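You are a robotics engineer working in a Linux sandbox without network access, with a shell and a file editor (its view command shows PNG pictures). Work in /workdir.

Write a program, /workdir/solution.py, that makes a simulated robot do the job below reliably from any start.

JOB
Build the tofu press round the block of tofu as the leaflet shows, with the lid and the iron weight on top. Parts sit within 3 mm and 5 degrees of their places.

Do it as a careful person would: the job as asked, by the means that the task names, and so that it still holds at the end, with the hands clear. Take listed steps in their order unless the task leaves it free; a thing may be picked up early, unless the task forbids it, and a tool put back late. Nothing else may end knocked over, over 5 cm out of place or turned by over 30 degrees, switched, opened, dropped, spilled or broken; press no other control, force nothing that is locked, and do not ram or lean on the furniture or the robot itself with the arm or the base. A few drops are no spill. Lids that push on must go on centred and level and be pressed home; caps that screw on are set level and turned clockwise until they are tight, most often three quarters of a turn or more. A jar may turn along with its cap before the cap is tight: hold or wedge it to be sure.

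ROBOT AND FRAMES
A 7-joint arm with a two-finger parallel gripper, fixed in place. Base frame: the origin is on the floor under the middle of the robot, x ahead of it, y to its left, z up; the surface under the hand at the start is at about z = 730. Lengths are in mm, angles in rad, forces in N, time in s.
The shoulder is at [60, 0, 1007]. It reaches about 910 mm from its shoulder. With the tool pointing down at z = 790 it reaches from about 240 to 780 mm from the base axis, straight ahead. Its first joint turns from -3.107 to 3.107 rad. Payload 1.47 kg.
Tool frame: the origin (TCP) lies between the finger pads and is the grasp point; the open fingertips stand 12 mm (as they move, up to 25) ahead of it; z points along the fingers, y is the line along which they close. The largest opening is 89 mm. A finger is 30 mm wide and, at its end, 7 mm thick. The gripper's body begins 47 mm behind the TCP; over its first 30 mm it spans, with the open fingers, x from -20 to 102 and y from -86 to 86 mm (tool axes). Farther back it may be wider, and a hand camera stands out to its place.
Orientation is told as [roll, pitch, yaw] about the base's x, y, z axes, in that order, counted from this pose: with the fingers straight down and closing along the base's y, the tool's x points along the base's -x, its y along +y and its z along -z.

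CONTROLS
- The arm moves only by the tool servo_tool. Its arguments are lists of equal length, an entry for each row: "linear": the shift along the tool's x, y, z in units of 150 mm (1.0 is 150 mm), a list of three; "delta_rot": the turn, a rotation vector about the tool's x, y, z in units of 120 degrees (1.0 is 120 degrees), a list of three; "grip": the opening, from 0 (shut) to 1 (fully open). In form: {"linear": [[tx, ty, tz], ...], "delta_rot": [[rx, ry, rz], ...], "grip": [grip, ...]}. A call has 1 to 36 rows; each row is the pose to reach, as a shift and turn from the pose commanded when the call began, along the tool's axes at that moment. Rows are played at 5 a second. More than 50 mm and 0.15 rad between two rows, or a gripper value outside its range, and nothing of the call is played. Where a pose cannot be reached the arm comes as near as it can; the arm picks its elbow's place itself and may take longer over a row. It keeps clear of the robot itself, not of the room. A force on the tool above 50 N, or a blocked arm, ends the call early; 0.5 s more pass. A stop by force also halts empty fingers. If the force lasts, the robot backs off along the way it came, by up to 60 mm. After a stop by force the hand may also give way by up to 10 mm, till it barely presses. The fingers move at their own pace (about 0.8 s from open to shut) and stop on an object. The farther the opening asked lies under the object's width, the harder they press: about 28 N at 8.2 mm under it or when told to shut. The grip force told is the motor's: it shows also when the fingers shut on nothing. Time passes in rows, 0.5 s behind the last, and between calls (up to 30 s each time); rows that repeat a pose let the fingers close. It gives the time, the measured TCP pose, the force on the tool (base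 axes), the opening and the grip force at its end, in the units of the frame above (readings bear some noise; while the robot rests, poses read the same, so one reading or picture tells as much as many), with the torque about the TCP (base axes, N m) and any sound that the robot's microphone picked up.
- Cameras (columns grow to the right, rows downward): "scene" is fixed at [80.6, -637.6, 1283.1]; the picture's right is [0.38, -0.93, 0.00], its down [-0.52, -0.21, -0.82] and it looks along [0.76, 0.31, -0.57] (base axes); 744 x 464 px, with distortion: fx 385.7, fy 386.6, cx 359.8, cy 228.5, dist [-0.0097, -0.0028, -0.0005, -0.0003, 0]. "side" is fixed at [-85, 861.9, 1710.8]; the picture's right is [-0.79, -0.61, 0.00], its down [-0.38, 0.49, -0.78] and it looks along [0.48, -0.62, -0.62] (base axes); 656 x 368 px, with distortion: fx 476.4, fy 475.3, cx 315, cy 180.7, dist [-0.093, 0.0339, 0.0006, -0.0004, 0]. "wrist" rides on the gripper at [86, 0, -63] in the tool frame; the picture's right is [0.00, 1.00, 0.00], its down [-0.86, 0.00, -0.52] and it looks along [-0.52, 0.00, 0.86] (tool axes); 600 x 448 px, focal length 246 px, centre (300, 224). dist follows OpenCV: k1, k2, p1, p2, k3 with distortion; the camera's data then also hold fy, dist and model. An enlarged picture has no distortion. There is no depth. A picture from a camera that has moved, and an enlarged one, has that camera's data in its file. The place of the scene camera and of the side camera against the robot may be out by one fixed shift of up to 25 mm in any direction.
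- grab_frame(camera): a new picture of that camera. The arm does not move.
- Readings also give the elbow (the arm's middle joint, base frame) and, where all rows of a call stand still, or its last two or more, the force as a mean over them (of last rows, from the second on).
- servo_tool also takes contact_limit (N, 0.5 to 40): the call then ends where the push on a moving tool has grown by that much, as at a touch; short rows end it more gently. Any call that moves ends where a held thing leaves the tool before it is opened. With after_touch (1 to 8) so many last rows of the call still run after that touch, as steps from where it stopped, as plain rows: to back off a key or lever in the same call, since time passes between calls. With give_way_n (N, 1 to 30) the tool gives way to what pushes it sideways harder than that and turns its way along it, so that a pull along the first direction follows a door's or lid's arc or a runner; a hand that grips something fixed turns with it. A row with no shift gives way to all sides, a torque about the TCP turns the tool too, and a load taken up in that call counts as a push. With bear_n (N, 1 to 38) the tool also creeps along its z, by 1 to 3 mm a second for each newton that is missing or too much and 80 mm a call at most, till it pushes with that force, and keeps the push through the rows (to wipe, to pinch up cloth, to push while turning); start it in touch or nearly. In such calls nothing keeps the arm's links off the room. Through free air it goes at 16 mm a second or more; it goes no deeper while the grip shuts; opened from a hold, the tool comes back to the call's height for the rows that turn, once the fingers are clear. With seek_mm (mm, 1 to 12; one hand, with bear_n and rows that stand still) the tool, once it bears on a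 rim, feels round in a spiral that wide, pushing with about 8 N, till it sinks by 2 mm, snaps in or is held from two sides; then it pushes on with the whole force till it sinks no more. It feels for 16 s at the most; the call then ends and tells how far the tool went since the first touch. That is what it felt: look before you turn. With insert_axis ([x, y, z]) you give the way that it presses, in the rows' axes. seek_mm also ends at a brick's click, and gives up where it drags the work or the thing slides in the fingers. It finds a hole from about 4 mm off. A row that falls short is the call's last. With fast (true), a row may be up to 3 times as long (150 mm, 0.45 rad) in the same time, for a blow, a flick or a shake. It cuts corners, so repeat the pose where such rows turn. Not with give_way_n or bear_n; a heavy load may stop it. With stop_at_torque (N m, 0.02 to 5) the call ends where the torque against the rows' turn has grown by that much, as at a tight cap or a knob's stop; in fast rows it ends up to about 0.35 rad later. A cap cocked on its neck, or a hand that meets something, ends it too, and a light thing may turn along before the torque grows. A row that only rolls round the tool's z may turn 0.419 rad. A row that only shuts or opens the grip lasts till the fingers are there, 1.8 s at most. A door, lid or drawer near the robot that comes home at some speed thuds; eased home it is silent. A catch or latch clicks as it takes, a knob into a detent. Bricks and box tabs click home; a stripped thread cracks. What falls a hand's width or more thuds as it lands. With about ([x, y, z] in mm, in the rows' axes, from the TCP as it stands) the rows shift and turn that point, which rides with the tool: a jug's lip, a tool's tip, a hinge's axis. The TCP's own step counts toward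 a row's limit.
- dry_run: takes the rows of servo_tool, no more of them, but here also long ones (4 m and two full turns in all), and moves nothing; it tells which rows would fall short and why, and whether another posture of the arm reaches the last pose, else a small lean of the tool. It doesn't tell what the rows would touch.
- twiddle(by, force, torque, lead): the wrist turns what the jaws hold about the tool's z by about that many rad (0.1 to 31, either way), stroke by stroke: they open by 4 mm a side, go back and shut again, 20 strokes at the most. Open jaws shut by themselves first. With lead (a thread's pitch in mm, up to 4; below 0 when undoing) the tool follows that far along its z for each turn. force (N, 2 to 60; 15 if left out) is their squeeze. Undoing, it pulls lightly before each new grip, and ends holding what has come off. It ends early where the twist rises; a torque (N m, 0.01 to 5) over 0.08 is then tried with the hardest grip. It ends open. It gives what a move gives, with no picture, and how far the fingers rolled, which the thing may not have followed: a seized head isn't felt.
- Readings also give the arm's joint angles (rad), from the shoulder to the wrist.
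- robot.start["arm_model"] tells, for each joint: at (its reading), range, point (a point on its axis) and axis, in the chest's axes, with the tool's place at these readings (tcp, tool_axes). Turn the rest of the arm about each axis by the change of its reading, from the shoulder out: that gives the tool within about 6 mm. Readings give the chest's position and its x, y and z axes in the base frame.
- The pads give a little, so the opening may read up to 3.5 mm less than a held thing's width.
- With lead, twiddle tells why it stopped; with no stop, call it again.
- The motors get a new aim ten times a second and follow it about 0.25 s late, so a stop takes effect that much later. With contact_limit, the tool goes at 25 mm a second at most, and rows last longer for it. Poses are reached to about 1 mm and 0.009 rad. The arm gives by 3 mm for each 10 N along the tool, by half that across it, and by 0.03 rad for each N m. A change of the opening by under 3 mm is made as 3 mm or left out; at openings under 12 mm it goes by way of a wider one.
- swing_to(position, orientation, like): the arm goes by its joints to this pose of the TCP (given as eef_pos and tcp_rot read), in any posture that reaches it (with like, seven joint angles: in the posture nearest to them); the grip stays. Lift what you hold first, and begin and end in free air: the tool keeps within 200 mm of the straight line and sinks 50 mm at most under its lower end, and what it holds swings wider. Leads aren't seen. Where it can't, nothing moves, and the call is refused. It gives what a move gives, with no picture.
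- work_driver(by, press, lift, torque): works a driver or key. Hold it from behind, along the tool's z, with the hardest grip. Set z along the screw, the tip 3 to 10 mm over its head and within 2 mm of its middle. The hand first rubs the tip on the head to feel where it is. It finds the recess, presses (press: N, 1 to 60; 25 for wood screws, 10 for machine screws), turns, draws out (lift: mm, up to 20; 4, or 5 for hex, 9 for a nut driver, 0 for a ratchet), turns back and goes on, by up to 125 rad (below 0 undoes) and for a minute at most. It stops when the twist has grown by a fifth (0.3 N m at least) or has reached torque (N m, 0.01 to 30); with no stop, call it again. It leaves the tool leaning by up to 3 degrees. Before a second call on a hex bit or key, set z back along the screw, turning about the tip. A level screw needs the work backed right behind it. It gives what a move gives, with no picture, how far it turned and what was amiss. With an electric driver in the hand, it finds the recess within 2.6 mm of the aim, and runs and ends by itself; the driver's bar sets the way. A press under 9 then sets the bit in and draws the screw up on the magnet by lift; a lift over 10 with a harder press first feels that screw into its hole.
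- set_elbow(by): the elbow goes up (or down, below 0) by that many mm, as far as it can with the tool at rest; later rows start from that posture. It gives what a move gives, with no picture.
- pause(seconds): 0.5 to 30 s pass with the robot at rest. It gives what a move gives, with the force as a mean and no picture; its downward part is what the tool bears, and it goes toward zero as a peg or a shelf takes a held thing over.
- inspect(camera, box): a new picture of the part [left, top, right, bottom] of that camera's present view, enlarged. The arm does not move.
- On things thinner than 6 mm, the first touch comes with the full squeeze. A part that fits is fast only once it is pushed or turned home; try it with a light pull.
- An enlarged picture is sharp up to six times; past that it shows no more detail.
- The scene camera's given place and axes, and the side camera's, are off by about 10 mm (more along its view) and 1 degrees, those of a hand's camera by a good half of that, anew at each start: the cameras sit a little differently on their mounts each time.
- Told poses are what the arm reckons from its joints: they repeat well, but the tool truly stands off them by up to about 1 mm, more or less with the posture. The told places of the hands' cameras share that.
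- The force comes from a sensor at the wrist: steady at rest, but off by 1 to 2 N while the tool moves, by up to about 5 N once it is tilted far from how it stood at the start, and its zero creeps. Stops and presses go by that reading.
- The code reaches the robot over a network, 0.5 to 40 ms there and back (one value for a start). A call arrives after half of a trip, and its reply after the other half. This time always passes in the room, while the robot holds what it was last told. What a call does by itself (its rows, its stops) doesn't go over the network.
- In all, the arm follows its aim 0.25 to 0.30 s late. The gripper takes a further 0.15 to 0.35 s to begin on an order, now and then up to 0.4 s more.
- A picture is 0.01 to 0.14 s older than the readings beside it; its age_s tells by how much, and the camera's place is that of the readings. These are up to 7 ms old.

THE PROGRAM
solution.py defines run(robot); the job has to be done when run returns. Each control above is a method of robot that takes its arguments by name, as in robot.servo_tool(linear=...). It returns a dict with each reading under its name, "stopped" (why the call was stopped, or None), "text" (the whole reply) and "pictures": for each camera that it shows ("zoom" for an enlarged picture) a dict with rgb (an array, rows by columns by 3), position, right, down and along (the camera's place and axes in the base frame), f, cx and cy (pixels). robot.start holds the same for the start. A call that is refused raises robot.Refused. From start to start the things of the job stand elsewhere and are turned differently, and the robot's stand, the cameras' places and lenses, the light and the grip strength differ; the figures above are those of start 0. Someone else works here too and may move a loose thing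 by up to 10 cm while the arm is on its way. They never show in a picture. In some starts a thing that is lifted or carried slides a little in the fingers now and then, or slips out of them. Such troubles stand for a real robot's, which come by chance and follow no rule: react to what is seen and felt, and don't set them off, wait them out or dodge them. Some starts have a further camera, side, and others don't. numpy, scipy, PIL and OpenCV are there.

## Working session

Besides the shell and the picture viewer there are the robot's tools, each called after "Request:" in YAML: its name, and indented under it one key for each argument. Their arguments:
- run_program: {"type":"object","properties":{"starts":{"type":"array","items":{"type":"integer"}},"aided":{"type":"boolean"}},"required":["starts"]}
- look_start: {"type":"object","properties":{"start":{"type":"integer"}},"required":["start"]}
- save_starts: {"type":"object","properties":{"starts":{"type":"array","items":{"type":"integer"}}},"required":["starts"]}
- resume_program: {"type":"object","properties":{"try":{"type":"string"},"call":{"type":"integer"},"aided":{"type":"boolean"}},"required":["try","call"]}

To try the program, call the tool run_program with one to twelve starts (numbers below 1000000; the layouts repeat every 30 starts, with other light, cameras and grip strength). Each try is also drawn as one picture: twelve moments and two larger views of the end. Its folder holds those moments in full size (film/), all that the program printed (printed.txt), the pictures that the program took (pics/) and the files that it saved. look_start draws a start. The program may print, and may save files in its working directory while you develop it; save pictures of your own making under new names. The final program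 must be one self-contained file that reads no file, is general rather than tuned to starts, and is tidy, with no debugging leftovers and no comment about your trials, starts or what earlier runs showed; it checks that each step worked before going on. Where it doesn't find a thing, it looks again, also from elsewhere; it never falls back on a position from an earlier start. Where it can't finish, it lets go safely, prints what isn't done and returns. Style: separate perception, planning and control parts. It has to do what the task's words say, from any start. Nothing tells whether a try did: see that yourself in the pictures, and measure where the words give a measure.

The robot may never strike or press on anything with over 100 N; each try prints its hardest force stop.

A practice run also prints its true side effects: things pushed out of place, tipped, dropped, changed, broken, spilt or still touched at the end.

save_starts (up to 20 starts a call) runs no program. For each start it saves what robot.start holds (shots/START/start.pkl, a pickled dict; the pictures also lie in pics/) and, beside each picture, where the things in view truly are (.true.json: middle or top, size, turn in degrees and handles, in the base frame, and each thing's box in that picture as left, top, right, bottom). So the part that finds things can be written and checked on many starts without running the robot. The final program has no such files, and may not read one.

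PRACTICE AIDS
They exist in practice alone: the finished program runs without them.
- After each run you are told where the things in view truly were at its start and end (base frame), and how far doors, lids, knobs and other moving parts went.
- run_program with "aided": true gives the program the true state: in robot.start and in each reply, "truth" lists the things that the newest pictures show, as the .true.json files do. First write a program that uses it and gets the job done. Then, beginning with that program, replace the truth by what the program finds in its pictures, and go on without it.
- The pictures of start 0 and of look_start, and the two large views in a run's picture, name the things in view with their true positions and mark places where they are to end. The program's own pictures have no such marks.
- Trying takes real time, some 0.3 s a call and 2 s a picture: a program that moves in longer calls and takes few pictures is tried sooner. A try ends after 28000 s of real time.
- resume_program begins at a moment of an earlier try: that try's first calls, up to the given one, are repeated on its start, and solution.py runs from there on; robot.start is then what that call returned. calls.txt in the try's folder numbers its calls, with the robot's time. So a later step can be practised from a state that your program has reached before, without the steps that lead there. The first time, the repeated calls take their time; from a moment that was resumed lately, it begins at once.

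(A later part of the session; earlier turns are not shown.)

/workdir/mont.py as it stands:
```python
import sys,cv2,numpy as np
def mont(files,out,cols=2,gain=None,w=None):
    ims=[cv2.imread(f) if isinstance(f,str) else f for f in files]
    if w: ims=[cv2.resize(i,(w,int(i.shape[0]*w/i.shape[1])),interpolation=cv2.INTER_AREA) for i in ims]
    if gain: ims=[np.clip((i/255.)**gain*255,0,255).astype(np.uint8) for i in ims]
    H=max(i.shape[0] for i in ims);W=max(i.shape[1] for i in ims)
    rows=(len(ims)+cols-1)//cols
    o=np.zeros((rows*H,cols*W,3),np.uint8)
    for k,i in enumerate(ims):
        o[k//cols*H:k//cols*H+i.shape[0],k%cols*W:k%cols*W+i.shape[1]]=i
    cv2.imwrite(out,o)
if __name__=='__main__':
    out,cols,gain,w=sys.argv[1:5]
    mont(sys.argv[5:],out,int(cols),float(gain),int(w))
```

```bash
cd /workdir; cat parts/45_scene* parts/50_kin*
```

```text
# =============================================================================
# Perception: what is where
# =============================================================================

ON_TABLE = (12, 12, 1.0, FIXED, FIXED, 0.15)
STANDING = (12, 12, 2.5, 0.003, 0.003, 0.15)
LOOSE = (12, 12, 8, 0.1, 0.1, 0.15)
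UNCALIBRATED = (12, 12, 12, 0.03, 0.03, 0.15)
BUILT_IN = (3, 3, 1.2, 0.003, 0.003, 0.03)
WIDE_REACHES = (10, 6, 3, 1.5, 1.5)
NEAR_REACHES = (5, 3, 1.5, 1.5)
SLIPS = [(sink, swing) for swing in (0, -7, 7) for sink in (0, 4, 9)]


class Part:
    """A part of the press: where it is, and the places on the slab that it may take."""

    def __init__(self, shape, places):
        self.shape, self.places = shape, places
        self.name = shape.name
        self.pose = None
        self.place = None


def looks_right(shape, colour):
    """Whether a colour, taken against the slab's grey, can be that of the part."""
    bright, red, blue = colour
    if shape is RING:
        return bright < -0.5
    if shape is TOFU:
        return bright > 0.45 and red < 0.12 or bright > -0.4 and -0.03 < red < 0.11 and -0.23 < blue < -0.035
    return bright > -0.9 and red > 0.0 and red - blue > 0.2


def face_points(shape, pose):
    """Points spread over the part's upper face."""
    up = np.argmax(np.abs(pose[2, :3]))
    spread = [np.linspace(-0.33, 0.33, 4) if k != up else [0.5 * np.sign(pose[2, up])] for k in range(3)]
    return carry(pose, np.array(list(itertools.product(*spread))) * shape.size - Z * shape.size[2] / 2)


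def levelled(pose, z=None):
    return level(pose[0, 3], pose[1, 3], pose[2, 3] if z is None else z, yaw_of(pose))


def area_round(pose, reach):
    return [(centre - reach, centre + reach) for centre in pose[:2, 3]]


class Scene:
    def __init__(self):
        self.mount = NOMINAL_MOUNT
        self.table = TABLE_Z
        self.slab = self.rack = self.leaflet = self.grey = None
        self.survey = []
        wall, lid = LONG.size[2] - GROOVE_DEPTH, TOFU_HEIGHT + LID_THICKNESS
        self.tofu = Part(TOFU, [shift(z=TOFU_HEIGHT)])
        grooves = [shift(0, s * GROOVE_Y, wall) for s in (-1, 1)]
        slots = [level(s * SLOT_X, 0, wall, deg(90)) for s in (-1, 1)]
        self.boards = [Part(LONG, grooves), Part(LONG, grooves), Part(SHORT, slots), Part(SHORT, slots)]
        self.lid = Part(LID, [shift(z=lid)])
        self.ring = Part(RING, [shift(z=lid + RING_HEIGHT)])
        self.parts = [self.tofu, *self.boards, self.lid, self.ring]

    def placed(self):
        return [part for part in self.parts if part.place is not None]

    def free_places(self, part):
        taken = [other.place for other in self.placed()]
        return [place for place in part.places if not any(place is t for t in taken)]

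    def set_slab(self, pose):
        """The parts that are built in move with the slab."""
        for part in self.placed():
            part.pose = pose @ inverse(self.slab) @ part.pose
        self.slab = pose

    def boxes(self, without=(), grow=0.0):
        """Everything known that stands on the table."""
        things = [(SLAB, self.slab), (RACK, self.rack)] + [(p.shape, p.pose) for p in self.parts if p not in without]
        boxes = [b for shape, pose in things if pose is not None and shape not in without
                 for b in shape.boxes(pose, grow)]
        if self.leaflet is not None:
            sheet = self.leaflet @ rigid(np.c_[X, np.cross(LEAFLET_UP, X), LEAFLET_UP])
            boxes.append((sheet @ shift(0, 20, 150), np.array([210, 22, 150]) + grow))
        return boxes

    def press(self):
        """The slab with the parts that are built in, as one shape."""
        members = [(part.shape, inverse(self.slab) @ part.pose) for part in self.placed()]
        return joined("press", SLAB.size, [(SLAB, np.eye(4)), *members])

    # ---- following things from picture to picture

    def track(self, part, views, freedom=None, reaches=WIDE_REACHES):
        """Fits a part near where it was last seen."""
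        freedom = freedom or (LOOSE if part.shape is TOFU else STANDING)
        return fit_shape(part.shape, part.pose, views, self.mount, freedom, self.boxes([part], 1.5), reaches)

    def track_held(self, part, view):
        """Fits a part between the pads, where it can only slide and swing. Tofu is as narrow as the grip."""
        shape = make_tofu(view.opening) if part.shape is TOFU else part.shape
        across = view.tool[:3, 1]
        forward = unit(np.cross(across, part.pose[:3, 2]))
        pads = rigid(np.c_[forward, across, np.cross(forward, across)],
                     carry(view.tool, Z * (fingertip(view.opening) - 10)))
        held = inverse(pads) @ part.pose
        spin = yaw_of(held) if shape in (LID, RING) else np.pi * round(yaw_of(held) / np.pi)
        held = level(held[0, 3], 0, held[2, 3], spin)
        model = joined(shape.name, shape.size, [(shape, held)])
        play = 0.02 if part.shape is TOFU else 0.005
        freedom = (5, 0.7, 4, play, 0.08, 0.1 if shape is LID else play)
        best = None
        for sink, swing in SLIPS:
            guess = pads @ turn(Y, deg(swing)) @ shift(z=-sink)
            fit = fit_shape(model, guess, [view], self.mount, freedom, (), (6, 3, 1.5, 1.5))
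            if best is None or fit.score > best.score + 0.02:
                best = fit
            if best.score > 0.72 and gap(pads, best.pose)[0] < 2.5:
                break
        best.pose = best.pose @ held
        return best

    def track_press(self, views):
        anchor = levelled(self.slab, self.table + SLAB_HEIGHT)
        return fit_shape(self.press(), self.slab, views, self.mount, BUILT_IN,
                         self.boxes([SLAB, *self.placed()], 2.0), NEAR_REACHES, anchor=anchor)

    # ---- searching

    def search(self, table_map, shape, rest, heights, sweep, freedom=ON_TABLE, without=(), count=5):
        """Fits of the likeliest places of a shape, the best first."""
        blockers = self.boxes([shape, *without], 1.5)
        fits = []
        for _, guess in table_map.candidates(shape, shift(z=self.table) @ rest, heights, sweep, count):
            fit = fit_shape(shape, guess, table_map.views, self.mount, freedom, blockers, (8, 4, 2, 1.5))
            if fit.seen > 15:
                fits.append(fit)
        return sorted(fits, key=lambda fit: -fit.score)

    def sight_slab(self, view, area):
        """Where the slab seems to be in one view, before the camera is calibrated."""
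        fits = self.search(TableMap([view], self.mount, area), SLAB, shift(z=SLAB_HEIGHT), [0], np.pi,
                           UNCALIBRATED, count=2)
        return next((fit for fit in fits if fit.seen > 100 and fit.score > 0.36), None)

    def spot_slab(self, views):
        fits = [fit for fit in (self.sight_slab(view, WORK_AREA) for view in views) if fit]
        if fits:
            self.slab = levelled(max(fits, key=lambda fit: fit.score * min(fit.seen, 250)).pose, TABLE_Z + SLAB_HEIGHT)
        return bool(fits)

    def calibrate(self, views):
        """Finds how the hand camera sits on its mount, and the table's height, from views of the slab."""
        sightings = [(view, self.sight_slab(view, area_round(self.slab, 160))) for view in views]
        sightings = [(view, fit.pose @ turn(Z, np.pi * (fit.pose[:3, 0] @ self.slab[:3, 0] < 0)))
                     for view, fit in sightings if fit and fit.score > 0.55]
        if len(sightings) < 4:
            return False
        views, poses = zip(*sightings)
        mount, slab, error = hand_eye(views, poses, self.slab)
        fit = fit_shape(SLAB, slab, [*views, *self.survey], mount, (20, 20, 0.2, FIXED, FIXED, 0.1), (),
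                        (3, 2, 1.5, 1.5), (3, 3, 3, 0.006, 0.006, 0.006))
        if error > 1.0 or fit.score < 0.3:
            return False
        self.slab, self.mount, self.table = fit.pose, fit.mount, fit.pose[2, 3] - SLAB_HEIGHT
        middle = np.array([(x, y, 0) for x in range(-45, 46, 15) for y in (-18, -8, 8, 18)])
        self.grey = surface_colour(carry(self.slab, middle), views, self.mount)
        return True

    def find_press(self, table_map):
        """Finds the slab again, with what is built on it."""
        heights = sorted({0, *(part.place[2, 3] for part in self.placed() if part.shape in (TOFU, LONG))})
        fits = self.search(table_map, self.press(), shift(z=SLAB_HEIGHT), heights, 2 * np.pi,
                           without=[SLAB, *self.placed()], count=3)
        if not fits or fits[0].score < 0.45:
            return False
        pose = fits[0].pose
        self.set_slab(pose @ turn(Z, np.pi * (pose[:3, 0] @ self.slab[:3, 0] < 0)))
        return True

    def find_leaflet(self, table_map):
        fits = self.search(table_map, LEAFLET, np.eye(4), [2], 2 * np.pi, count=3)
        if fits and fits[0].score > 0.35:
            self.leaflet = fits[0].pose
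        return self.leaflet is not None

    def find_rack(self, table_map):
        fits = self.search(table_map, FULL_RACK, shift(z=RACK.size[2]), [58, 66], 2 * np.pi,
                           without=[RACK, *self.boards], count=3)
        if not fits or fits[0].score < 0.45:
            return False
        self.rack = fits[0].pose
        for board, (_, place) in zip(self.boards, RACK_PLACES[::-1]):
            board.pose = self.rack @ place
        return True

    def is_known(self, part, pose):
        """Whether another part is already known to be at this pose."""
        return any(other is not part and other.pose is not None
                   and np.linalg.norm((other.pose - pose)[:3, 3]) < 15 for other in self.parts)

    def find_part(self, part, table_map):
        shape = part.shape
        lift = {TOFU: 4, LONG: RACK_FLOOR, SHORT: RACK_FLOOR}.get(shape, 0)
        fits = self.search(table_map, shape, shift(z=shape.size[2] + lift), [0], 0 if shape is RING else np.pi,
                           LOOSE if shape is TOFU else STANDING, [part], count=8)
        for fit in fits:
            colour = surface_colour(face_points(shape, fit.pose), table_map.views, self.mount, self.boxes([part]))
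            if (fit.score > 0.42 and colour is not None and looks_right(shape, colour - self.grey)
                    and not self.is_known(part, fit.pose)):
                part.pose = fit.pose
                return True
        return False

    def is_bare(self, points):
        """Whether the survey shows nothing but the green table top at these points."""
        for point in points:
            colour = surface_colour(point[None], self.survey, self.mount, self.boxes(grow=3))
            if colour is None or max((colour - self.grey)[1:]) > -0.06:
                return False
        return True

# =============================================================================
# Planning: reach, paths and view points
# =============================================================================

MAX_WRIST_TURN = 2.7


class Kinematics:
    """What the arm can reach with its elbow up, from the arm model of the start."""

    def __init__(self, start):
        model = start["arm_model"]
        points, axes = np.array(model["point"]), np.array(model["axis"])
        self.shoulder = points[1] + start["chest position"]
        self.upper = np.linalg.norm(points[3] - points[1])
        self.fore = np.linalg.norm(points[5] - points[3])
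        to_tcp = np.array(model["tcp"]) - points[5]
        self.hand = to_tcp @ axes[6]
        self.offset = np.linalg.norm(to_tcp - self.hand * axes[6])

    def wrist(self, tool):
        """The wrist's centre from the shoulder, and the outward direction across the tool."""
        flange = tool[:3, 3] - self.hand * tool[:3, 2] - self.shoulder
        outward = unit(flange - (flange @ tool[:3, 2]) * tool[:3, 2])
        return flange - self.offset * outward, outward

    def spare_reach(self, tool):
        stretch = np.linalg.norm(self.wrist(tool)[0])
        return min(self.upper + self.fore - stretch, stretch - 200.0)

    def wrist_turn(self, tool):
        """The last joint's angle: 0 with the hand camera on the far side."""
        outward = self.wrist(tool)[1]
        return np.arctan2(np.cross(outward, tool[:3, 0]) @ tool[:3, 2], outward @ tool[:3, 0])

    def reaches(self, tool, margin=4.0):
        return self.spare_reach(tool) >= margin and abs(self.wrist_turn(tool)) <= MAX_WRIST_TURN

    def posture(self, tool):
        """Rough joint angles of the plain, elbow-up posture."""
        centre = self.wrist(tool)[0]
        return [float(np.arctan2(centre[1], centre[0])), 0.0, 0.0, 1.8, 0.0, 1.4, float(self.wrist_turn(tool))]

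    def path(self, start, end, step=30.0, held=np.eye(4)):
        """Poses from start to end, turning the way round that the last joint allows.

        The frame `held`, fixed to the tool, goes straight and only turns about
        the vertical, apart from the difference between its two tilts.
        """
        a, b = start @ held, end @ held
        relative = Rotation.from_matrix(b[:3, :3] @ a[:3, :3].T)
        quaternion = relative.as_quat()
        yaw = wrap(2 * np.arctan2(quaternion[2], quaternion[3]))
        lean = rotvec(rotation(-Z * yaw) @ relative.as_matrix())
        azimuth = wrap(np.arctan2(end[1, 3], end[0, 3]) - np.arctan2(start[1, 3], start[0, 3]))
        wanted = azimuth - (self.wrist_turn(end) - self.wrist_turn(start))
        if abs(wanted - yaw) > np.pi + 0.5:
            yaw += 2 * np.pi * np.sign(wanted - yaw)
        angle = np.hypot(yaw, np.linalg.norm(lean))
        travel = np.linalg.norm(b[:3, 3] - a[:3, 3]) + angle * np.linalg.norm(held[:3, 3])
        count = int(max(travel / step, angle / 0.11)) + 3
        shares = np.cumsum(np.minimum(np.minimum(np.arange(count), np.arange(count)[::-1]) + 1.0, 2.0))
        back = inverse(held)
        return [rigid(rotation(Z * yaw * s) @ rotation(lean * s) @ a[:3, :3], a[:3, 3] + s * (b - a)[:3, 3]) @ back
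                for s in shares / shares[-1]]


def tool_pose(place, yaw, pitch=0.0):
    """Fingers down, turned by yaw; a positive pitch swings the camera's view toward straight down."""
    return rigid(rotation(Z * yaw) @ TOOL_DOWN @ rotation(Y * pitch), place)


def view_pose(point, yaw, pitch, distance, off_axis=0.25):
    """The tool pose that shows a point in the part of the picture that the fingers leave free."""
    pose = tool_pose(NONE, yaw, pitch)
    seen = carry(NOMINAL_MOUNT, distance * np.array([0, -np.sin(off_axis), np.cos(off_axis)]))
    pose[:3, 3] = point - pose[:3, :3] @ seen
    return pose
```

```bash
cd /workdir; cat parts/60_plan* parts/70_arm*
```

```text
# =============================================================================
# Planning: clearance, routes and grasps
# =============================================================================


def box_points(low, high, spacing):
    """Points on the faces of a box."""
    axes = [np.linspace(a, b, int(np.ceil((b - a) / spacing)) + 1) for a, b in zip(low, high)]
    grid = np.stack(np.meshgrid(*axes), -1).reshape(-1, 3)
    return grid[np.any(np.isclose(grid, low) | np.isclose(grid, high), axis=1)]


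def solid_points(boxes, spacing):
    return np.vstack([carry(pose, box_points(-half, half, spacing)) for pose, half in boxes])


HAND_BODY = np.vstack([box_points((-20, -86, -77), (20, 86, -47), 18), box_points((20, -45, -90), (105, 45, -47), 18),
                       box_points((-55, -60, -170), (60, 60, -77), 25), box_points((-50, -50, -300), (50, 50, -170), 35)])


def hand_points(opening):
    return np.vstack([solid_points(finger_boxes(np.eye(4), opening), 10), HAND_BODY])


def clearance(points, boxes, table):
    """The least distance of the points from the boxes and the table; below zero where they collide."""
    least = points[:, 2].min() - table
    low, high = points.min(0), points.max(0)
    for pose, half in boxes:
        if np.linalg.norm(np.clip(pose[:3, 3], low, high) - pose[:3, 3]) - np.linalg.norm(half) < least:
            beyond = np.abs((points - pose[:3, 3]) @ pose[:3, :3]) - half
            least = min(least, (np.linalg.norm(np.maximum(beyond, 0), axis=1) + np.minimum(beyond.max(1), 0)).min())
    return least


class Handling:
    """How a kind of part is gripped and put in.

    width: across the grip. opening: on the way in. top, depth: the fingers reach
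    that deep under that height. offsets, spins: the grips to choose from.
    hovers: the heights over its place at which it is lined up. push: the force that seats it.
    """

    def __init__(self, width, opening, top, depth, offsets, spins, hovers, push):
        self.width, self.opening, self.top, self.depth = width, opening, top, depth
        self.offsets, self.spins, self.hovers, self.push = offsets, spins, hovers, push


TWO_WAYS, ALL_ROUND = deg([0, 180]), deg(np.arange(0, 360, 15))
HANDLING = {
    TOFU: Handling(56, FULL_OPENING, 0, 34, (0, -10, 10), TWO_WAYS, (45, 12), 2.0),
    LONG: Handling(9, 36, 0, 18, (0, -15, 15, -30, 30), TWO_WAYS, (70, 14), 10.0),
    SHORT: Handling(9, 36, 0, 18, (0,), TWO_WAYS, (80, 41), 10.0),
    LID: Handling(18, 50, PEG_HEIGHT, 32, (0,), ALL_ROUND, (60, 30), 2.0),
    RING: Handling(56, FULL_OPENING, 0, 18, (0,), ALL_ROUND, (68,), 3.0),
}


def grasp_pose(handling, spin, pitch, offset):
    """The tool in the part's frame. Its lowest finger corner stays near the handling's depth."""
    tip, slope = fingertip(handling.width), abs(np.sin(pitch))
    depth = handling.depth + 4 * slope
    pad = np.array([-0.4 * 15 * np.sin(pitch), 0, tip - 0.45 * depth])
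    pose = tool_pose(NONE, spin, pitch)
    pose[:3, 3] = X * offset - pose[:3, :3] @ pad
    pose[2, 3] = handling.top - depth + tip * np.cos(pitch) + 15 * slope
    return pose


def tipping(shape, angle):
    """A part tipped about its lower long edge."""
    return about((0, -np.sign(angle) * shape.size[1] / 2, -shape.size[2]), turn(X, angle))


class Plan:
    """The tool's pose on a part once the fingers have tipped it by `lean`, and where the part goes."""

    def __init__(self, grasp, lean=np.eye(4), target=None):
        self.grasp, self.lean, self.target = grasp, lean, target

    def tool(self, part):
        return part.pose @ self.lean @ self.grasp


class Planner:
    def __init__(self, scene, kinematics):
        self.scene, self.kinematics = scene, kinematics

    def room(self, points, poses, without=()):
        cloud = np.vstack([carry(pose, points) for pose in poses])
        return clearance(cloud, self.scene.boxes(without), self.scene.table)

    def pulled_in(self, tool, margin=8.0):
        """The pose, moved toward the robot as far as its reach calls for."""
        inward = unit((self.kinematics.shoulder - tool[:3, 3]) * (1, 1, 0))
        for distance in range(0, 300, 2):
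            pose = shift(*inward * distance) @ tool
            if self.kinematics.spare_reach(pose) >= margin:
                return pose
        return tool

    def rise(self, tool, height, step=12.0):
        """A path straight up, which bends toward the robot only where its reach ends."""
        heights = np.linspace(0, height, int(height / step) + 2)[1:]
        return [self.pulled_in(raised(tool, h), 2.5) for h in heights]

    def route(self, start, end, opening, part=None, step=30.0):
        """A path for the hand, and the part that it holds, that is within reach and keeps clear."""
        points, held = hand_points(opening), np.eye(4)
        if part is not None:
            held = inverse(start) @ part.pose
            points = np.vstack([points, solid_points(part.shape.boxes(held), 15)])
        needed = min(15.0, *(self.room(points, [pose], [part]) - 2 for pose in (start, end)))
        reach = min(3.0, *(self.kinematics.spare_reach(pose) - 0.5 for pose in (start, end)))
        best = None
        for rise, radius in ((None, None), (0, None), (0, 620), (40, 620), (40, 520), (100, 520), (180, 450)):
            stops = [start, end]
            if rise is not None:
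                top = max(start[2, 3], end[2, 3]) + rise
                middle = [self.pulled_in(self.at_radius(raised(p, top - p[2, 3]), radius)) for p in stops]
                stops = [start, *middle, end]
            path = [pose for a, b in zip(stops, stops[1:]) if gap(a, b)[0] > 1 or b is end
                    for pose in self.kinematics.path(a, b, step, held)]
            short = max(0, reach - min(map(self.kinematics.spare_reach, path)))
            short += 100 * max(0, max(abs(self.kinematics.wrist_turn(p)) for p in path[1:]) - 2.95)
            short += max(0, needed - min(self.room(points, path[i:i + 3], [part]) for i in range(0, len(path), 3)))
            if best is None or short < best[0]:
                best = short, path
            if short == 0:
                break
        return best[1]

    @staticmethod
    def at_radius(tool, radius):
        distance = np.hypot(*tool[:2, 3])
        if radius is None or distance <= radius:
            return tool
        return shift(*tool[:2, 3] * (radius / distance - 1)) @ tool

    def strain(self, tools, points, without):
        """The cost of a set of tool poses; infinite if one is out of reach or collides."""
        spare = min(map(self.kinematics.spare_reach, tools))
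        wrist = max(abs(self.kinematics.wrist_turn(tool)) for tool in tools)
        if spare < 3 or wrist > MAX_WRIST_TURN:
            return np.inf
        room = self.room(points, tools, without)
        if room < 1.5:
            return np.inf
        return 0.6 * max(0, 18 - spare) + 8 * max(0, wrist - 2.0) + 0.8 * max(0, 15 - room) + 3 * max(0, 4 - room)

    def pick_strain(self, part, tool):
        points = hand_points(HANDLING[part.shape].opening)
        return self.strain([tool, raised(tool, 18), backed(tool, 25), backed(tool, 55)], points, [part])

    def goal(self, part, place, spin):
        return self.scene.slab @ place @ turn(Z, spin)

    def best_place(self, part, grasp):
        """The cheapest (cost, place, spin) for a part that is held like this."""
        handling = HANDLING[part.shape]
        points = hand_points(handling.width + 12)
        spins = ALL_ROUND[::2] if part.shape is RING else TWO_WAYS
        best = np.inf, None, 0.0
        for place, spin in itertools.product(self.scene.free_places(part), spins):
            tool = self.goal(part, place, spin) @ grasp
            cost = self.strain([tool, raised(tool, handling.hovers[0] + 10)], points, [part])
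            cost += 0.5 * abs(self.kinematics.wrist_turn(tool)) - 0.01 * np.hypot(*tool[:2, 3]) + 8
            if cost < best[0]:
                best = cost, place, spin
        return best

    def grips(self, part, pitches, offsets, leans):
        """The plans whose grip is within reach, each with a cost, the cheapest first."""
        handling = HANDLING[part.shape]
        options = []
        for pitch, offset, lean, spin in itertools.product(pitches, offsets, leans, handling.spins):
            plan = Plan(grasp_pose(handling, spin, deg(pitch), offset), tipping(part.shape, deg(lean)))
            if self.kinematics.reaches(plan.tool(part), 3):
                cost = 0.4 * abs(pitch) - 0.3 * min(pitch, 0) + 0.25 * abs(offset) + 2.0 * abs(lean)
                options.append((cost + 0.5 * abs(self.kinematics.wrist_turn(plan.tool(part))), plan))
        return sorted(options, key=lambda option: option[0])

    def plan(self, part):
        """The cost and plan of the best grip with which the part can go straight to its place."""
        leans = (0, -3, 3, -5, 5, -7, 7, -10, 10) if part.shape in (LONG, SHORT) else (0,)
        best = np.inf, None
        for cost, plan in self.grips(part, range(-10, 36, 5), HANDLING[part.shape].offsets, leans):
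            if cost < best[0]:
                cost += self.pick_strain(part, plan.tool(part))
            if cost < best[0]:
                cost += self.best_place(part, plan.grasp)[0]
            if cost < best[0]:
                best = cost, plan
        return best

# =============================================================================
# Control: the arm, the gripper and the hand camera
# =============================================================================

MAX_ROWS = 36
GRIP_STEP, SOFT_GRIP = 3.05, 3.9


class Trouble(Exception):
    """A step did not work out."""


class Stuck(Exception):
    """The job cannot be finished."""


class Arm:
    def __init__(self, robot):
        self.robot = robot
        self.kinematics = Kinematics(robot.start)
        self.reading = robot.start
        self.opening = FULL_OPENING
        self.offsets = []
        self.pictured, self.still = None, True
        self.first_view = self.note(View(robot.start["pictures"]["wrist"], self.width))
        self.aim = self.pose

    @property
    def width(self):
        return self.reading["width"]

    @property
    def force(self):
        return np.array(self.reading["ft_force"])

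    @property
    def pose(self):
        """The tool's pose, on the scale of the hand camera's told places, which are the finer ones."""
        if self.pictured is not None:
            return self.pictured
        offset, pose = np.mean(self.offsets[-12:], axis=0), self.told_pose()
        return rigid(rotation(offset[3:]) @ pose[:3, :3], pose[:3, 3] + offset[:3])

    def told_pose(self):
        turned = Rotation.from_euler("xyz", self.reading["tcp_rot"]).as_matrix()
        return rigid(turned @ TOOL_DOWN, self.reading["eef_pos"])

    def note(self, view):
        if self.pictured is None:
            told = self.told_pose()
            self.offsets.append(np.r_[(view.tool - told)[:3, 3], rotvec(view.tool[:3, :3] @ told[:3, :3].T)])
        self.pictured = view.tool
        return view

    def take(self, reading, aim):
        """Keeps track of the commanded pose, from which the rows of the next call count."""
        self.reading, self.pictured, self.still = reading, None, False
        distance, angle = gap(aim, self.pose)
        if reading["stopped"] or distance > 3.5 or angle > 0.02:
            self.aim = self.pose
        elif gap(aim, self.aim)[0] > 10:
            self.aim = aim @ twist(0.25 * untwist(inverse(aim) @ self.pose))
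        else:
            self.aim = aim
        return reading["stopped"]

    def settle(self):
        """Lets the arm come to rest; the force is then a mean."""
        if not self.still:
            self.reading, self.still = self.robot.pause(seconds=0.7), True

    def picture(self, box=None):
        self.settle()
        if box is None:
            picture = self.robot.grab_frame(camera="wrist")["pictures"]["wrist"]
        else:
            picture = self.robot.inspect(camera="wrist", box=[int(b) for b in box])["pictures"]["zoom"]
        return self.note(View(picture, self.width))

    def close_up(self, points, mount, margin=12.0):
        """An enlarged picture of these points, and of a margin (mm) round them."""
        self.settle()
        lens = self.first_view
        pixels, depth = lens.project(mount, carry(lens.tool @ inverse(self.pose), points))
        rim = (margin * lens.f / np.maximum(depth, 30))[:, None]
        low = np.clip((pixels - rim).min(0), 0, lens.size - 80)
        high = np.clip((pixels + rim).max(0), low + 75, lens.size)
        return self.picture(np.r_[low, high])

    def play(self, poses, **options):
        """Plays one call of rows. Returns why it was stopped, or None."""
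        steps = np.array([untwist(inverse(self.aim) @ pose) for pose in poses])
        reading = self.robot.servo_tool(
            linear=(steps[:, :3] / 150).tolist(), delta_rot=(steps[:, 3:] / deg(120)).tolist(),
            grip=[float(np.clip(self.opening / FULL_OPENING, 0, 1))] * len(poses), **options)
        return self.take(reading, poses[-1])

    def follow(self, poses, **options):
        """Plays a path in as few calls as the limits of a call allow."""
        while poses:
            count = 1
            while count < min(len(poses), MAX_ROWS) and gap(self.aim, poses[count])[1] < 2.8:
                count += 1
            stopped = self.play(poses[:count], **options)
            if stopped:
                return stopped
            poses = poses[count:]
        return None

    def lower(self, sideways, depth, limit, step=0.8):
        """Goes to a place just beside, then slowly straight down until a touch. The tool does not turn."""
        top = rigid(self.aim[:3, :3], self.pose[:3, 3] + sideways)
        count = int(np.clip(depth / step, 3, MAX_ROWS - 1))
        return self.play([raised(top, -depth * i / count) for i in range(count + 1)], contact_limit=limit)

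    def swing(self, target):
        angles = Rotation.from_matrix(target[:3, :3] @ TOOL_DOWN).as_euler("xyz")
        reading = self.robot.swing_to(position=target[:3, 3].tolist(), orientation=angles.tolist(),
                                      like=self.kinematics.posture(target))
        return self.take(reading, target)

    def grip(self, opening):
        self.opening = opening
        return self.play([self.aim] * 2)

    def holds(self, width):
        return self.reading["grasp_force"] > 1.5 and -4 - width / 6 < self.width - width < 6

    def grip_softly(self, width):
        """Shuts step by step until a soft thing is held, well below the force that dents it."""
        for step in range(3):
            if self.grip(width - 5.5 - GRIP_STEP * step):
                self.grip(self.opening)
            if self.reading["grasp_force"] >= SOFT_GRIP:
                break
```

```bash
cd /workdir; cat parts/80_job*; cat dev/hook.py; cat lg; cat dev/ed.py
```

```text
# =============================================================================
# The job
# =============================================================================

SURVEY = ((-30, 90), (-330, 90), (-250, 270), (30, 270), (330, 270), (250, 90))
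SLAB_VIEWS = ((90, -25, 290), (130, 10, 230), (180, 0, 290), (270, -25, 290), (270, 30, 270))
LOOKING_OPENING = 14.0
CARRY_HEIGHT = 118.0
SURVEY_HEIGHT = 1100.0
MAX_TROUBLES = 14


class Moved(Trouble):
    """A part is not where it was last seen."""


class Slipped(Trouble):
    """The held part has left the fingers."""


def corners(shape, pose):
    return solid_points(shape.boxes(pose), 1000)


class Job:
    def __init__(self, robot):
        self.arm = Arm(robot)
        self.scene = Scene()
        self.planner = Planner(self.scene, self.arm.kinematics)
        self.held = self.grasp = self.origin = None

    # ---- moving

    def felt(self, stopped):
        """Follows the held part through a move, and notices when it is gone."""
        part = self.held
        if part is not None:
            part.pose = self.arm.pose @ inverse(self.grasp)
            if not self.arm.holds(HANDLING[part.shape].width):
                self.held = None
                raise Slipped(f"the {part.name} slipped out of the fingers")
        return stopped

    def follow(self, path, **options):
        stopped = self.felt(self.arm.follow(path, **options))
        if stopped:
            raise Trouble(f"a move was stopped: {stopped}")

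    def go(self, target):
        self.follow(self.planner.route(self.arm.aim, target, self.arm.opening, self.held))

    def creep(self, target, limit):
        """A short straight move that ends at a touch."""
        return self.felt(self.arm.follow(self.arm.kinematics.path(self.arm.aim, target, 5), contact_limit=limit))

    def rise(self, height):
        if height > 1:
            self.follow(self.planner.rise(self.arm.aim, height))

    # ---- looking

    def look(self, shape, pose, margin=12.0):
        return self.arm.close_up(corners(shape, pose), self.scene.mount, margin)

    def clear_view(self):
        """Empty fingers are nearly shut for wide views, in which they then hide the least."""
        if self.held is None:
            self.arm.opening = LOOKING_OPENING

    def survey(self, nudge=0.0):
        arm = self.arm
        self.rise(min(SURVEY_HEIGHT, TABLE_Z + 250) - arm.pose[2, 3])
        self.clear_view()
        self.follow(self.planner.rise(arm.aim, max(SURVEY_HEIGHT - arm.pose[2, 3], 1), 30))
        views = []
        for y, yaw in SURVEY:
            pose = self.planner.pulled_in(tool_pose((540 + nudge, y, SURVEY_HEIGHT - abs(nudge)), deg(yaw + nudge / 4)))
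            if self.scene.survey or views:
                self.go(pose)
            else:
                arm.swing(pose)
            views.append(arm.picture())
        self.scene.survey = views
        return views

    def views_round(self, pose):
        """Three wide views of a place on the table."""
        self.rise(self.scene.table + 220 - self.arm.pose[2, 3])
        self.clear_view()
        point, views = np.r_[pose[:2, 3], self.scene.table + 40], []
        bearing = np.arctan2(point[1], point[0])
        for yaw in (100, 180, 260):
            self.go(self.planner.pulled_in(view_pose(point, bearing + deg(yaw), 0, 340)))
            views.append(self.arm.picture())
        return views

    def search(self, find, last_seen, name):
        """Looks for a thing round where it was last seen, then twice over the whole table."""
        mount = self.scene.mount
        if last_seen is not None and find(TableMap(self.views_round(last_seen), mount, area_round(last_seen, 230))):
            return
        for nudge in (60, -60):
            if find(TableMap(self.survey(nudge), mount)):
                return
        raise Stuck(f"the {name} was not found")

    def locate(self, part):
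        self.search(lambda table_map: self.scene.find_part(part, table_map), part.pose, part.name)

    def calibrate(self):
        scene = self.scene
        for nudge in (0, 60, -60):
            if scene.spot_slab(self.survey(nudge)):
                views = []
                for yaw, pitch, distance in SLAB_VIEWS:
                    self.go(self.planner.pulled_in(view_pose(scene.slab[:3, 3], deg(yaw), deg(pitch), distance)))
                    views.append(self.look(SLAB, scene.slab, 25))
                if scene.calibrate(views):
                    return
        raise Stuck("the slab was not found")

    def find_all(self):
        scene = self.scene
        table_map = TableMap(scene.survey, scene.mount)
        scene.find_leaflet(table_map)
        if not scene.find_rack(table_map):
            self.search(scene.find_rack, None, "rack")
        for part in (scene.tofu, scene.lid, scene.ring):
            if not scene.find_part(part, table_map):
                self.locate(part)

    def sight(self, part):
        """Fits a loose part afresh. Returns how far it lies from where it was thought to be."""
        fit = self.scene.track(part, [self.look(part.shape, part.pose, 20)])
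        if fit.score < 0.6:
            raise Moved(f"the {part.name} is not where it was")
        change = np.abs(corners(part.shape, fit.pose) - corners(part.shape, part.pose)).max()
        part.pose = fit.pose
        return change

    def sight_held(self):
        part = self.held
        view = self.look(part.shape, part.pose)
        self.felt(None)
        fit = self.scene.track_held(part, view)
        if fit.score < 0.4:
            raise Trouble(f"the {part.name} was not made out in the fingers")
        part.pose, self.grasp = fit.pose, inverse(fit.pose) @ view.tool

    def sight_press(self):
        """Fits the press afresh. Returns whether it is about where it was."""
        scene = self.scene
        fit = scene.track_press([self.look(SLAB, scene.slab)])
        if fit.score >= 0.5:
            scene.set_slab(fit.pose)
        return fit.score >= 0.5

    # ---- handling

    def approach(self, part, plan):
        """Brings the open fingers round a part, looking twice on the way."""
        self.arm.opening = HANDLING[part.shape].opening
        for distance in (120, 50):
            self.go(self.planner.pulled_in(backed(plan.tool(part), distance), 3))
            self.sight(part)
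        if not self.arm.kinematics.reaches(plan.tool(part), 0.5):
            raise Trouble(f"the {part.name} lies farther off than it seemed")
        if self.creep(plan.tool(part), 3.0):
            raise Moved(f"the fingers met something on their way to the {part.name}")

    def take(self, part, plan):
        arm, handling = self.arm, HANDLING[part.shape]
        self.approach(part, plan)
        if part.shape is TOFU:
            arm.grip_softly(handling.width)
        else:
            arm.grip(0)
        if not arm.holds(handling.width):
            raise Moved(f"the {part.name} is not between the fingers")
        self.held, self.origin = part, part.pose
        self.grasp = inverse(part.pose @ plan.lean) @ arm.pose
        self.rise(self.scene.table + CARRY_HEIGHT - corners(part.shape, part.pose)[:, 2].min())
        self.sight_held()

    def release(self):
        part, self.held = self.held, None
        self.arm.grip(HANDLING[part.shape].width + 12)
        self.rise(70)

    def line_up(self, part, place, spin, height):
        """Holds the part at a height over its place, as the pictures of both show it."""
        for _ in range(4):
            if self.creep(raised(self.planner.goal(part, place, spin), height) @ self.grasp, 3.0):
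                return False
            self.sight_held()
            if not self.sight_press():
                return False
            distance, angle = gap(part.pose, raised(self.planner.goal(part, place, spin), height))
            if distance < 2.0 and angle < 0.012:
                return True
        return distance < 3.0 and angle < 0.025

    def seat(self, part, goal):
        """Lowers the part till it bears. Returns whether it then stands at its place's height."""
        foot = -Z * (35 if part.shape is SHORT else part.shape.size[2])
        miss = carry(goal, foot) - carry(part.pose, foot)
        push = HANDLING[part.shape].push
        if not self.felt(self.arm.lower(miss * (1, 1, 0), 2.5 - miss[2], push)):
            self.felt(self.arm.lower(NONE, 2.5, push / 2))
        if (part.pose - goal)[2, 3] > 2.5:
            self.sight_held()
        return (part.pose - goal)[2, 3] < 2.5

    def put(self, part):
        hovers = HANDLING[part.shape].hovers
        for _ in range(4):
            _, place, spin = self.planner.best_place(part, self.grasp)
            if place is None:
                raise Trouble(f"the place of the {part.name} is out of reach")
            self.go(self.planner.pulled_in(raised(self.planner.goal(part, place, spin), hovers[0] + 25) @ self.grasp, 3))
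            if not self.sight_press():
                self.search(self.scene.find_press, self.scene.slab, "slab")
                continue
            if all(self.line_up(part, place, spin, height) for height in hovers):
                if self.seat(part, self.planner.goal(part, place, spin)):
                    self.release()
                    part.place, part.pose = place, self.planner.goal(part, place, spin)
                    return
            self.rise(self.planner.goal(part, place, spin)[2, 3] + hovers[0] + 25 - part.pose[2, 3])
            self.sight_held()
        raise Trouble(f"the {part.name} did not go in")

    def check(self, part):
        """Looks whether a part that was let go sits in its place."""
        scene = self.scene
        goal = part.pose
        view = self.look(SLAB, scene.slab)
        press = scene.track_press([view])
        fit = scene.track(part, [view], BUILT_IN, NEAR_REACHES)

    def put_back(self):
        """Sets the held part down where it was taken."""
        part = self.held
        self.rise(self.scene.table + CARRY_HEIGHT - corners(part.shape, part.pose)[:, 2].min())
        self.go(self.planner.pulled_in(raised(self.origin, 40) @ self.grasp, 3))
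        self.creep(raised(self.origin, 15) @ self.grasp, 3.0)
        self.felt(self.arm.lower(NONE, 25, 2.0))
        self.release()

    def next_part(self):
        """The next part in the leaflet's order, with its plan; of two like boards, the easier one."""
        loose = [part for part in self.scene.parts if part.place is None]
        options = [(*self.planner.plan(part), part) for part in loose if part.shape is loose[0].shape]
        _, plan, part = min(options, key=lambda option: option[0])
        return part, plan

    def recover(self, part, trouble):
        if self.held is not None:
            self.put_back()
            return
        self.arm.grip(HANDLING[part.shape].opening)
        self.creep(backed(self.arm.aim, 40), 10.0)
        self.locate(part)

    def build(self):
        self.calibrate()
        self.find_all()
        troubles = 0
        while len(self.scene.placed()) < len(self.scene.parts):
            part, plan = self.next_part()
            if plan is None:
                raise Stuck(f"the {part.name} is out of reach")
            try:
                self.take(part, plan)
                self.put(part)
                self.check(part)
            except Trouble as trouble:
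                print(f"Trying again: {trouble}.")
                troubles += 1
                if troubles > MAX_TROUBLES:
                    raise Stuck(str(trouble))
                self.recover(part, trouble)


def run(robot):
    job = Job(robot)
    try:
        job.build()
    except (Stuck, Trouble) as trouble:
        print("Not done:", trouble)


# ---- development only
import pickle,time,traceback,sys
np.set_printoptions(precision=2,suppress=True,linewidth=220)
_LOG=[];_PICS=[];_FITS=[]
def L(*a): _LOG.append(' '.join(str(x) for x in a))
def show(T): return '[%.2f %.2f %.2f] yaw %.2f tilt %.2f'%(*T[:3,3],np.degrees(yaw_of(T)),np.degrees(tilt_of(T)))
def tw(T):
    s=untwist(T);return '(%.2f %.2f %.2f | %.2f %.2f %.2f)'%(*s[:3],*np.degrees(s[3:]))
class Rec:
    def __init__(s,robot): s.r=robot;s.start=robot.start;s.Refused=robot.Refused;s.n=0;s.width=robot.start['width'];s.truth=None;s.known={}
    def __getattr__(s,name):
        def f(**kw):
            r=getattr(s.r,name)(**kw);s.n+=1;s.width=r.get('width',s.width)
            if name in('servo_tool','swing_to'):
                t=r['text'];snd=[l for l in t.split('\n') if 'sound' in l.lower() or 'heard' in l.lower()]
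                L('   #%d %s rows %d %s t%.1f pos %s F %s w %.1f gf %.1f %s %s'%(s.n,name[:5],len(kw.get('grip',[])),{k:v for k,v in kw.items() if k not in('linear','delta_rot','grip','position','orientation','like')} or '',r['time_s'],np.array(r['eef_pos']),np.array(r['ft_force']),r['width'],r['grasp_force'],r['stopped'] or '',snd or ''))
            for p in (r.get('pictures') or {}).values():
                q={k:v for k,v in p.items() if k!='rgb'};q['png']=cv2.imencode('.png',p['rgb'])[1]
                _PICS.append(dict(tag='',n=s.n,pic=q,width=s.width,zoom=name=='inspect',truth=r.get('truth')));s.truth=r.get('truth')
            if name in('grab_frame','inspect'):
                for t in r.get('truth') or []:
                    k=s.known.setdefault(t['name'],[])
                    if k and min(np.linalg.norm(np.array(t['centre'])-c) for c in k)>6: L('   TRUTH',t['name'],t['centre'],t.get('yaw'),'tilt',t.get('tilt'))
                    k.append(t['centre'])
            return r
        return f
_vi=View.__init__
def _v(self,p,o): _vi(self,p,o);self.idx=len(_PICS)-1
View.__init__=_v
_fs=fit_shape
def fit_shape(shape,guess,views,mount,freedom,blockers=(),*a,**k):
    f=_fs(shape,guess,views,mount,freedom,blockers,*a,**k)
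    who=sys._getframe(1).f_code.co_name
    _FITS.append(dict(name=shape.name,samples=None if shape in (SLAB,TOFU,LONG,SHORT,LID,RING,LEAFLET) else shape.samples.astype('f4'),solids=shape.solids,guess=guess,pose=f.pose,mount=f.mount,views=[v.idx for v in views],blockers=list(blockers),freedom=freedom,score=f.score,who=who,a=a,k=k))
    if who=='track_held' and getattr(_fs,'last',0)==views[0].idx and f.score<=_fs.best+.02: return f
    _fs.last=views[0].idx;_fs.best=f.score
    if who!='search' or f.score>.4:
        tr=''
        for t in (_PICS[views[-1].idx]['truth'] or []) if len(views)<3 else []:
            if (shape.name.split()[0] in t['name'] and 'plate' not in t['name'] or shape.name=='press' and 'slab' in t['name']) and np.hypot(*(np.array(t['centre'][:2])-f.pose[:2,3]))<25: tr='true %s %s top %s'%(t['centre'],t.get('yaw'),t['foot_top_z'][1])
        L('  fit%d %s %s sc %.2f n %.0f %s d %s %s'%(len(_FITS)-1,who,shape.name,f.score,f.seen,show(f.pose),tw(inverse(guess)@f.pose),tr))
    return f
def _wrap(name):
    g=getattr(Job,name)
    def h(self,*a,**k):
        L('>',name,*[x.name for x in a if isinstance(x,Part)],*[('grasp '+tw(x.grasp@rigid(TOOL_DOWN))+tw(x.lean)) for x in a if isinstance(x,Plan)])
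        try: return g(self,*a,**k)
        except (Trouble,Stuck) as e: L('! Trouble in',name,e);raise
    setattr(Job,name,h)
for _n in [n for n in vars(Job) if not n.startswith('_') and callable(vars(Job)[n]) and n not in('felt','follow','go','look','sight_held','sight_press','sight','build','creep','rise','clear_view','line_up','next_part','approach','release')]: _wrap(_n)
_play=Arm.play
def _p(self,poses,*a,**k):
    r=_play(self,poses,*a,**k);_LOG[-1]+=' err '+tw(inverse(poses[-1])@self.pose);return r
Arm.play=_p
_run=run
def run(robot):
    t0=time.time()
    try: _run(Rec(robot))
    except Exception: L(traceback.format_exc());print(traceback.format_exc()[-600:])
    finally:
        L('real',time.time()-t0);open('log.txt','w').write('\n'.join(_LOG));pickle.dump(dict(pics=_PICS,fits=_FITS),open('log.pkl','wb'))
#!/bin/bash
# lg run [from-pattern] [n]
sed -n "/${2:-^> take}/,\$p" /workdir/runs/$1/log.txt | sed 's/stopped in row \([0-9]*\): the force on the tool changed.*got/TOUCH\1/; s/{.contact_limit.: \([0-9.]*\)}/cl\1/; s/ servo rows / r/; s/; the commanded pose is now the measured one//' | head -n ${3:-1000} | cut -c1-210
def sub(f,a,b,n=1):
    import glob
    f=glob.glob('/workdir/parts/%s*'%f)[0] if len(f)==2 else f
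    s=open(f).read();assert a in s,(f,a);open(f,'w').write(s.replace(a,b,n))
```

View /workdir/start0/pics/000_scene.png

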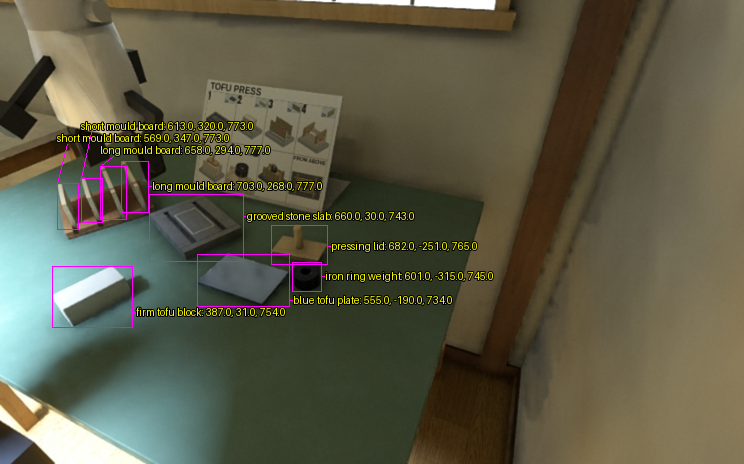

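```bash
cd /workdir; ls runs; cat dev/lib.py dev/sf.py dev/t9.py dev/t12.py dev/model.py | cut -c1-260; ls runs/022_start0 runs/022_start0/film; ls shots
```

```text
002_start0
003_start9
004_start17
004_start8
005_start0
005_start1
005_start10
005_start12
005_start13
005_start18
005_start3
005_start4
005_start5
005_start7
006_start0
007_start0
008_start0
009_start0
010_start0
011_start0
012_start0
013_start0
014_start0
015_start0
015_start1
015_start2
015_start4
016_start0
017_start0
018_start0
019_start1
020_start1
021_start1
022_start0
022_start11
022_start14
022_start6
023_start0
024_start11
import glob,pickle,sys,time
for _f in sorted(glob.glob('/workdir/parts/[1-6]*.py')): exec(compile(open(_f).read(),_f,'exec'))
from mont import mont
np.set_printoptions(precision=3,suppress=True,linewidth=200)
def draw(view,mount,items,blockers=(),k=1,gam=.7):
    im=cv2.resize((255*(view.rgb[...,::-1]/255.)**gam).astype(np.uint8),None,fx=k,fy=k,interpolation=cv2.INTER_CUBIC)
    for shape,pose in items:
        e=Edges(view,mount,shape,pose,blockers)
        if len(e)<1: continue
        e.search(1.5);m,s=e.misses(mount,pose,1.2)
        for p,q in zip(e.pixels,s):
            cv2.circle(im,tuple(np.round(((p+.5)*k-.5)*16).astype(int).tolist()),16,(255,0,0) if q>.5 else (0,0,255),-1,cv2.LINE_AA,4)
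    return im
def show(T): return '[%.2f %.2f %.2f] yaw %.2f tilt %.2f'%(*T[:3,3],np.degrees(yaw_of(T)),np.degrees(tilt_of(T)))
def edge_stats(shape,pose,views,mount,blockers=()):
    """mean outward miss per straight edge group"""
    out={}
    for v in views:
        e=Edges(v,mount,shape,pose,blockers)
        if len(e)<6: continue
        e.search(2);m,s=e.misses(mount,pose,1.0);J=e.jacobian(mount,pose)[:,:3]
        for p,mm,ss,j in zip(e.points,m,s,J):
            if ss<.2: continue
            i=np.argmin(np.linalg.norm(shape.samples[:,:3]-p,axis=1));t=abs(shape.samples[i,3:6]);q=abs(shape.samples[i,:3])
            if max(t)>.99999 and shape is not RING and np.hypot(*q[:2])>12:
                ax=int(np.argmax(t));key=tuple('*' if a==ax else round(float(q[a]),1) for a in range(3));d=np.sign(p)*(np.arange(3)!=ax)*[1,1,0]
            else: key=('r',round(float(np.hypot(*q[:2])),1),round(float(q[2]),1) if t[2]<.5 else '*');d=p*[1,1,0]
            out.setdefault(key,[]).append(mm*np.sign(j@d))
    for k,v in sorted(out.items(),key=str): print('   ',k,len(v),'%.2f +- %.2f'%(np.median(v),np.std(v)))
def load(run):
    L=pickle.load(open(glob.glob(f'/workdir/runs/{run}/log.pkl')[-1],'rb'))
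    for l in L:
        l['pic']['rgb']=cv2.imdecode(l['pic'].pop('png'),1);l['view']=View(l['pic'],l['width'])
    return L
def truths(L):
    T={}
    for l in L:
        g={}
        for t in l['truth'] or []: g.setdefault(t['name'].split()[0],[]).append(t)
        for k,v in g.items():
            if len(v)>len(T.get(k,[])): T[k]=v
    return T
def truepose(t): return level(t['centre'][0],t['centre'][1],t['foot_top_z'][1],deg(t['yaw']))
def load2(run):
    D=pickle.load(open(glob.glob(f'/workdir/runs/{run}/log.pkl')[-1],'rb'))
    for l in D['pics']:
        l['pic']['rgb']=cv2.imdecode(l['pic'].pop('png'),1);l['view']=View(l['pic'],l['width'])
    S={s.name:s for s in (SLAB,TOFU,LONG,SHORT,LID,RING,LEAFLET)}
    for f in D['fits']:
        f['V']=[D['pics'][i]['view'] for i in f['views']]
        if f['samples'] is None: f['shape']=S[f['name']]
        else: s=Shape(f['name'],1,1,1);s.samples=f['samples'];s.solids=f['solids'];f['shape']=s
    return D['pics'],D['fits']
exec(open('/workdir/dev/lib.py').read())
P,F=load2(sys.argv[1]);ims=[]
for a in sys.argv[2:]:
    if a[0]=='p': ims.append(draw(P[int(a[1:])]['view'],None,[]));continue
    f=F[int(a.rstrip('r'))]
    for v in f['V'][:6]: ims.append(draw(v,f['mount'],[] if a[-1]=='r' else [(f['shape'],f['pose'])],f['blockers']))
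mont(ims,'pics/sf.png',2 if len(ims)<5 else 3)
exec(open('/workdir/dev/lib.py').read())
import json
for i in range(20):
    s=pickle.load(open(f'shots/{i}/start.pkl','rb'));T={}
    for f in glob.glob(f'shots/{i}/pics/*.true.json'):
        for t in json.load(open(f))['things']: T.setdefault(t['name'].split()[0],{})[tuple(t['centre'])]=t
    T={k:list(v.values()) for k,v in T.items()}
    sc=Scene();k=Kinematics(s);pl=Planner(sc,k)
    sc.slab=truepose(T['grooved'][0]);c=np.mean([t['centre'] for t in T['long']+T['short']],0);sc.rack=level(c[0],c[1],750,deg(T['long'][0]['yaw']))
    for b,(_,p) in zip(sc.boards,RACK_PLACES[::-1]): b.pose=sc.rack@p
    sc.tofu.pose=truepose(T['firm'][0]);sc.tofu.pose[2,3]=T['firm'][0]['centre'][2]+24;sc.lid.pose=truepose(T['pressing'][0])@shift(z=-58);sc.ring.pose=truepose(T['iron'][0])
    sc.leaflet=level(830,30,730,deg(-90))
    o='';t0=time.time()
    for p in [sc.tofu,sc.boards[1],sc.boards[0],sc.boards[3],sc.boards[2],sc.lid,sc.ring]:
        P=pl.plan(p)[1]
        if P is None: o+=' %s NONE |'%p.name[:5];P=Plan(None);P.place=sc.free_places(p)[0];P.spin=0
        else:
            g=P.grasp;_,P.place,P.spin=pl.best_place(p,g);o+=' %s p%.0f x%.0f l%.0f r%.0f|'%(p.name[:5],np.degrees(np.arcsin(g[2,0])),g[0,3],np.degrees(tilt_of(P.lean)),k.spare_reach(P.tool(p)))
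        p.place=P.place;p.pose=pl.goal(p,P.place,P.spin)
    print(i,o,round(time.time()-t0,1))
exec(open('/workdir/dev/lib.py').read())
import json
def scene_of(i):
    s=pickle.load(open(f'shots/{i}/start.pkl','rb'));T={}
    for f in glob.glob(f'shots/{i}/pics/*.true.json'):
        for t in json.load(open(f))['things']: T.setdefault(t['name'].split()[0],{})[tuple(t['centre'])]=t
    T={k:list(v.values()) for k,v in T.items()}
    sc=Scene();k=Kinematics(s);pl=Planner(sc,k)
    sc.slab=truepose(T['grooved'][0]);c=np.mean([t['centre'] for t in T['long']+T['short']],0);sc.rack=level(c[0],c[1],750,deg(T['long'][0]['yaw']))
    for b,(_,p) in zip(sc.boards,RACK_PLACES[::-1]): b.pose=sc.rack@p
    sc.tofu.pose=truepose(T['firm'][0]);sc.tofu.pose[2,3]=T['firm'][0]['centre'][2]+24;sc.lid.pose=truepose(T['pressing'][0])@shift(z=-58);sc.ring.pose=truepose(T['iron'][0])
    sc.leaflet=level(830,30,730,deg(-90))
    return sc,k,pl,T
if __name__=='__main__':
  for i in range(20):
    sc,k,pl,T=scene_of(i);o=''
    for p in [sc.tofu,sc.boards[0],sc.lid,sc.ring]:
        d=(p.pose[:3,3]-k.shoulder)[:2];rel=np.degrees(wrap(2*(yaw_of(p.pose)-np.arctan2(d[1],d[0])))/2)
        o+=' | %s (%4.0f,%4.0f,%3.0f) r%3.0f a%4.0f'%(p.name[:4],*p.pose[:3,3],np.hypot(*d),rel)
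    print('%2d'%i,'slab %3.0f %4.0f %4.0f'%(*sc.slab[:2,3],np.degrees(yaw_of(sc.slab))),o,'plate',[t['centre'][:2] for t in T.get('blue',[])])
  print(k.shoulder,k.upper,k.fore,k.hand,k.offset)
MODEL={"at": [-0.66567, -0.31433, 0.09093, 2.04064, 0.02827, 1.41441, 2.55743], "range": [[-3.05433, 3.05433], [-2.02458, 2.05949], [-3.05433, 3.05433], [-0.05236, 3.15905], [-3.05433, 3.05433], [-1.65806, 3.10669], [-3.05433, 3.05433]], "point": [[60.0, 0.0, 
runs/022_start0:
calls.txt
film
film.png
log.pkl
log.txt
pics
printed.txt
solution.py

runs/022_start0/film:
00_0s.png
01_21s.png
02_45s.png
03_63s.png
04_87s.png
05_105s.png
06_125s.png
07_150s.png
08_178s.png
09_210s.png
10_248s.png
11_287s.png
0
1
10
11
12
13
14
15
16
17
18
19
2
3
4
5
6
7
8
9
```

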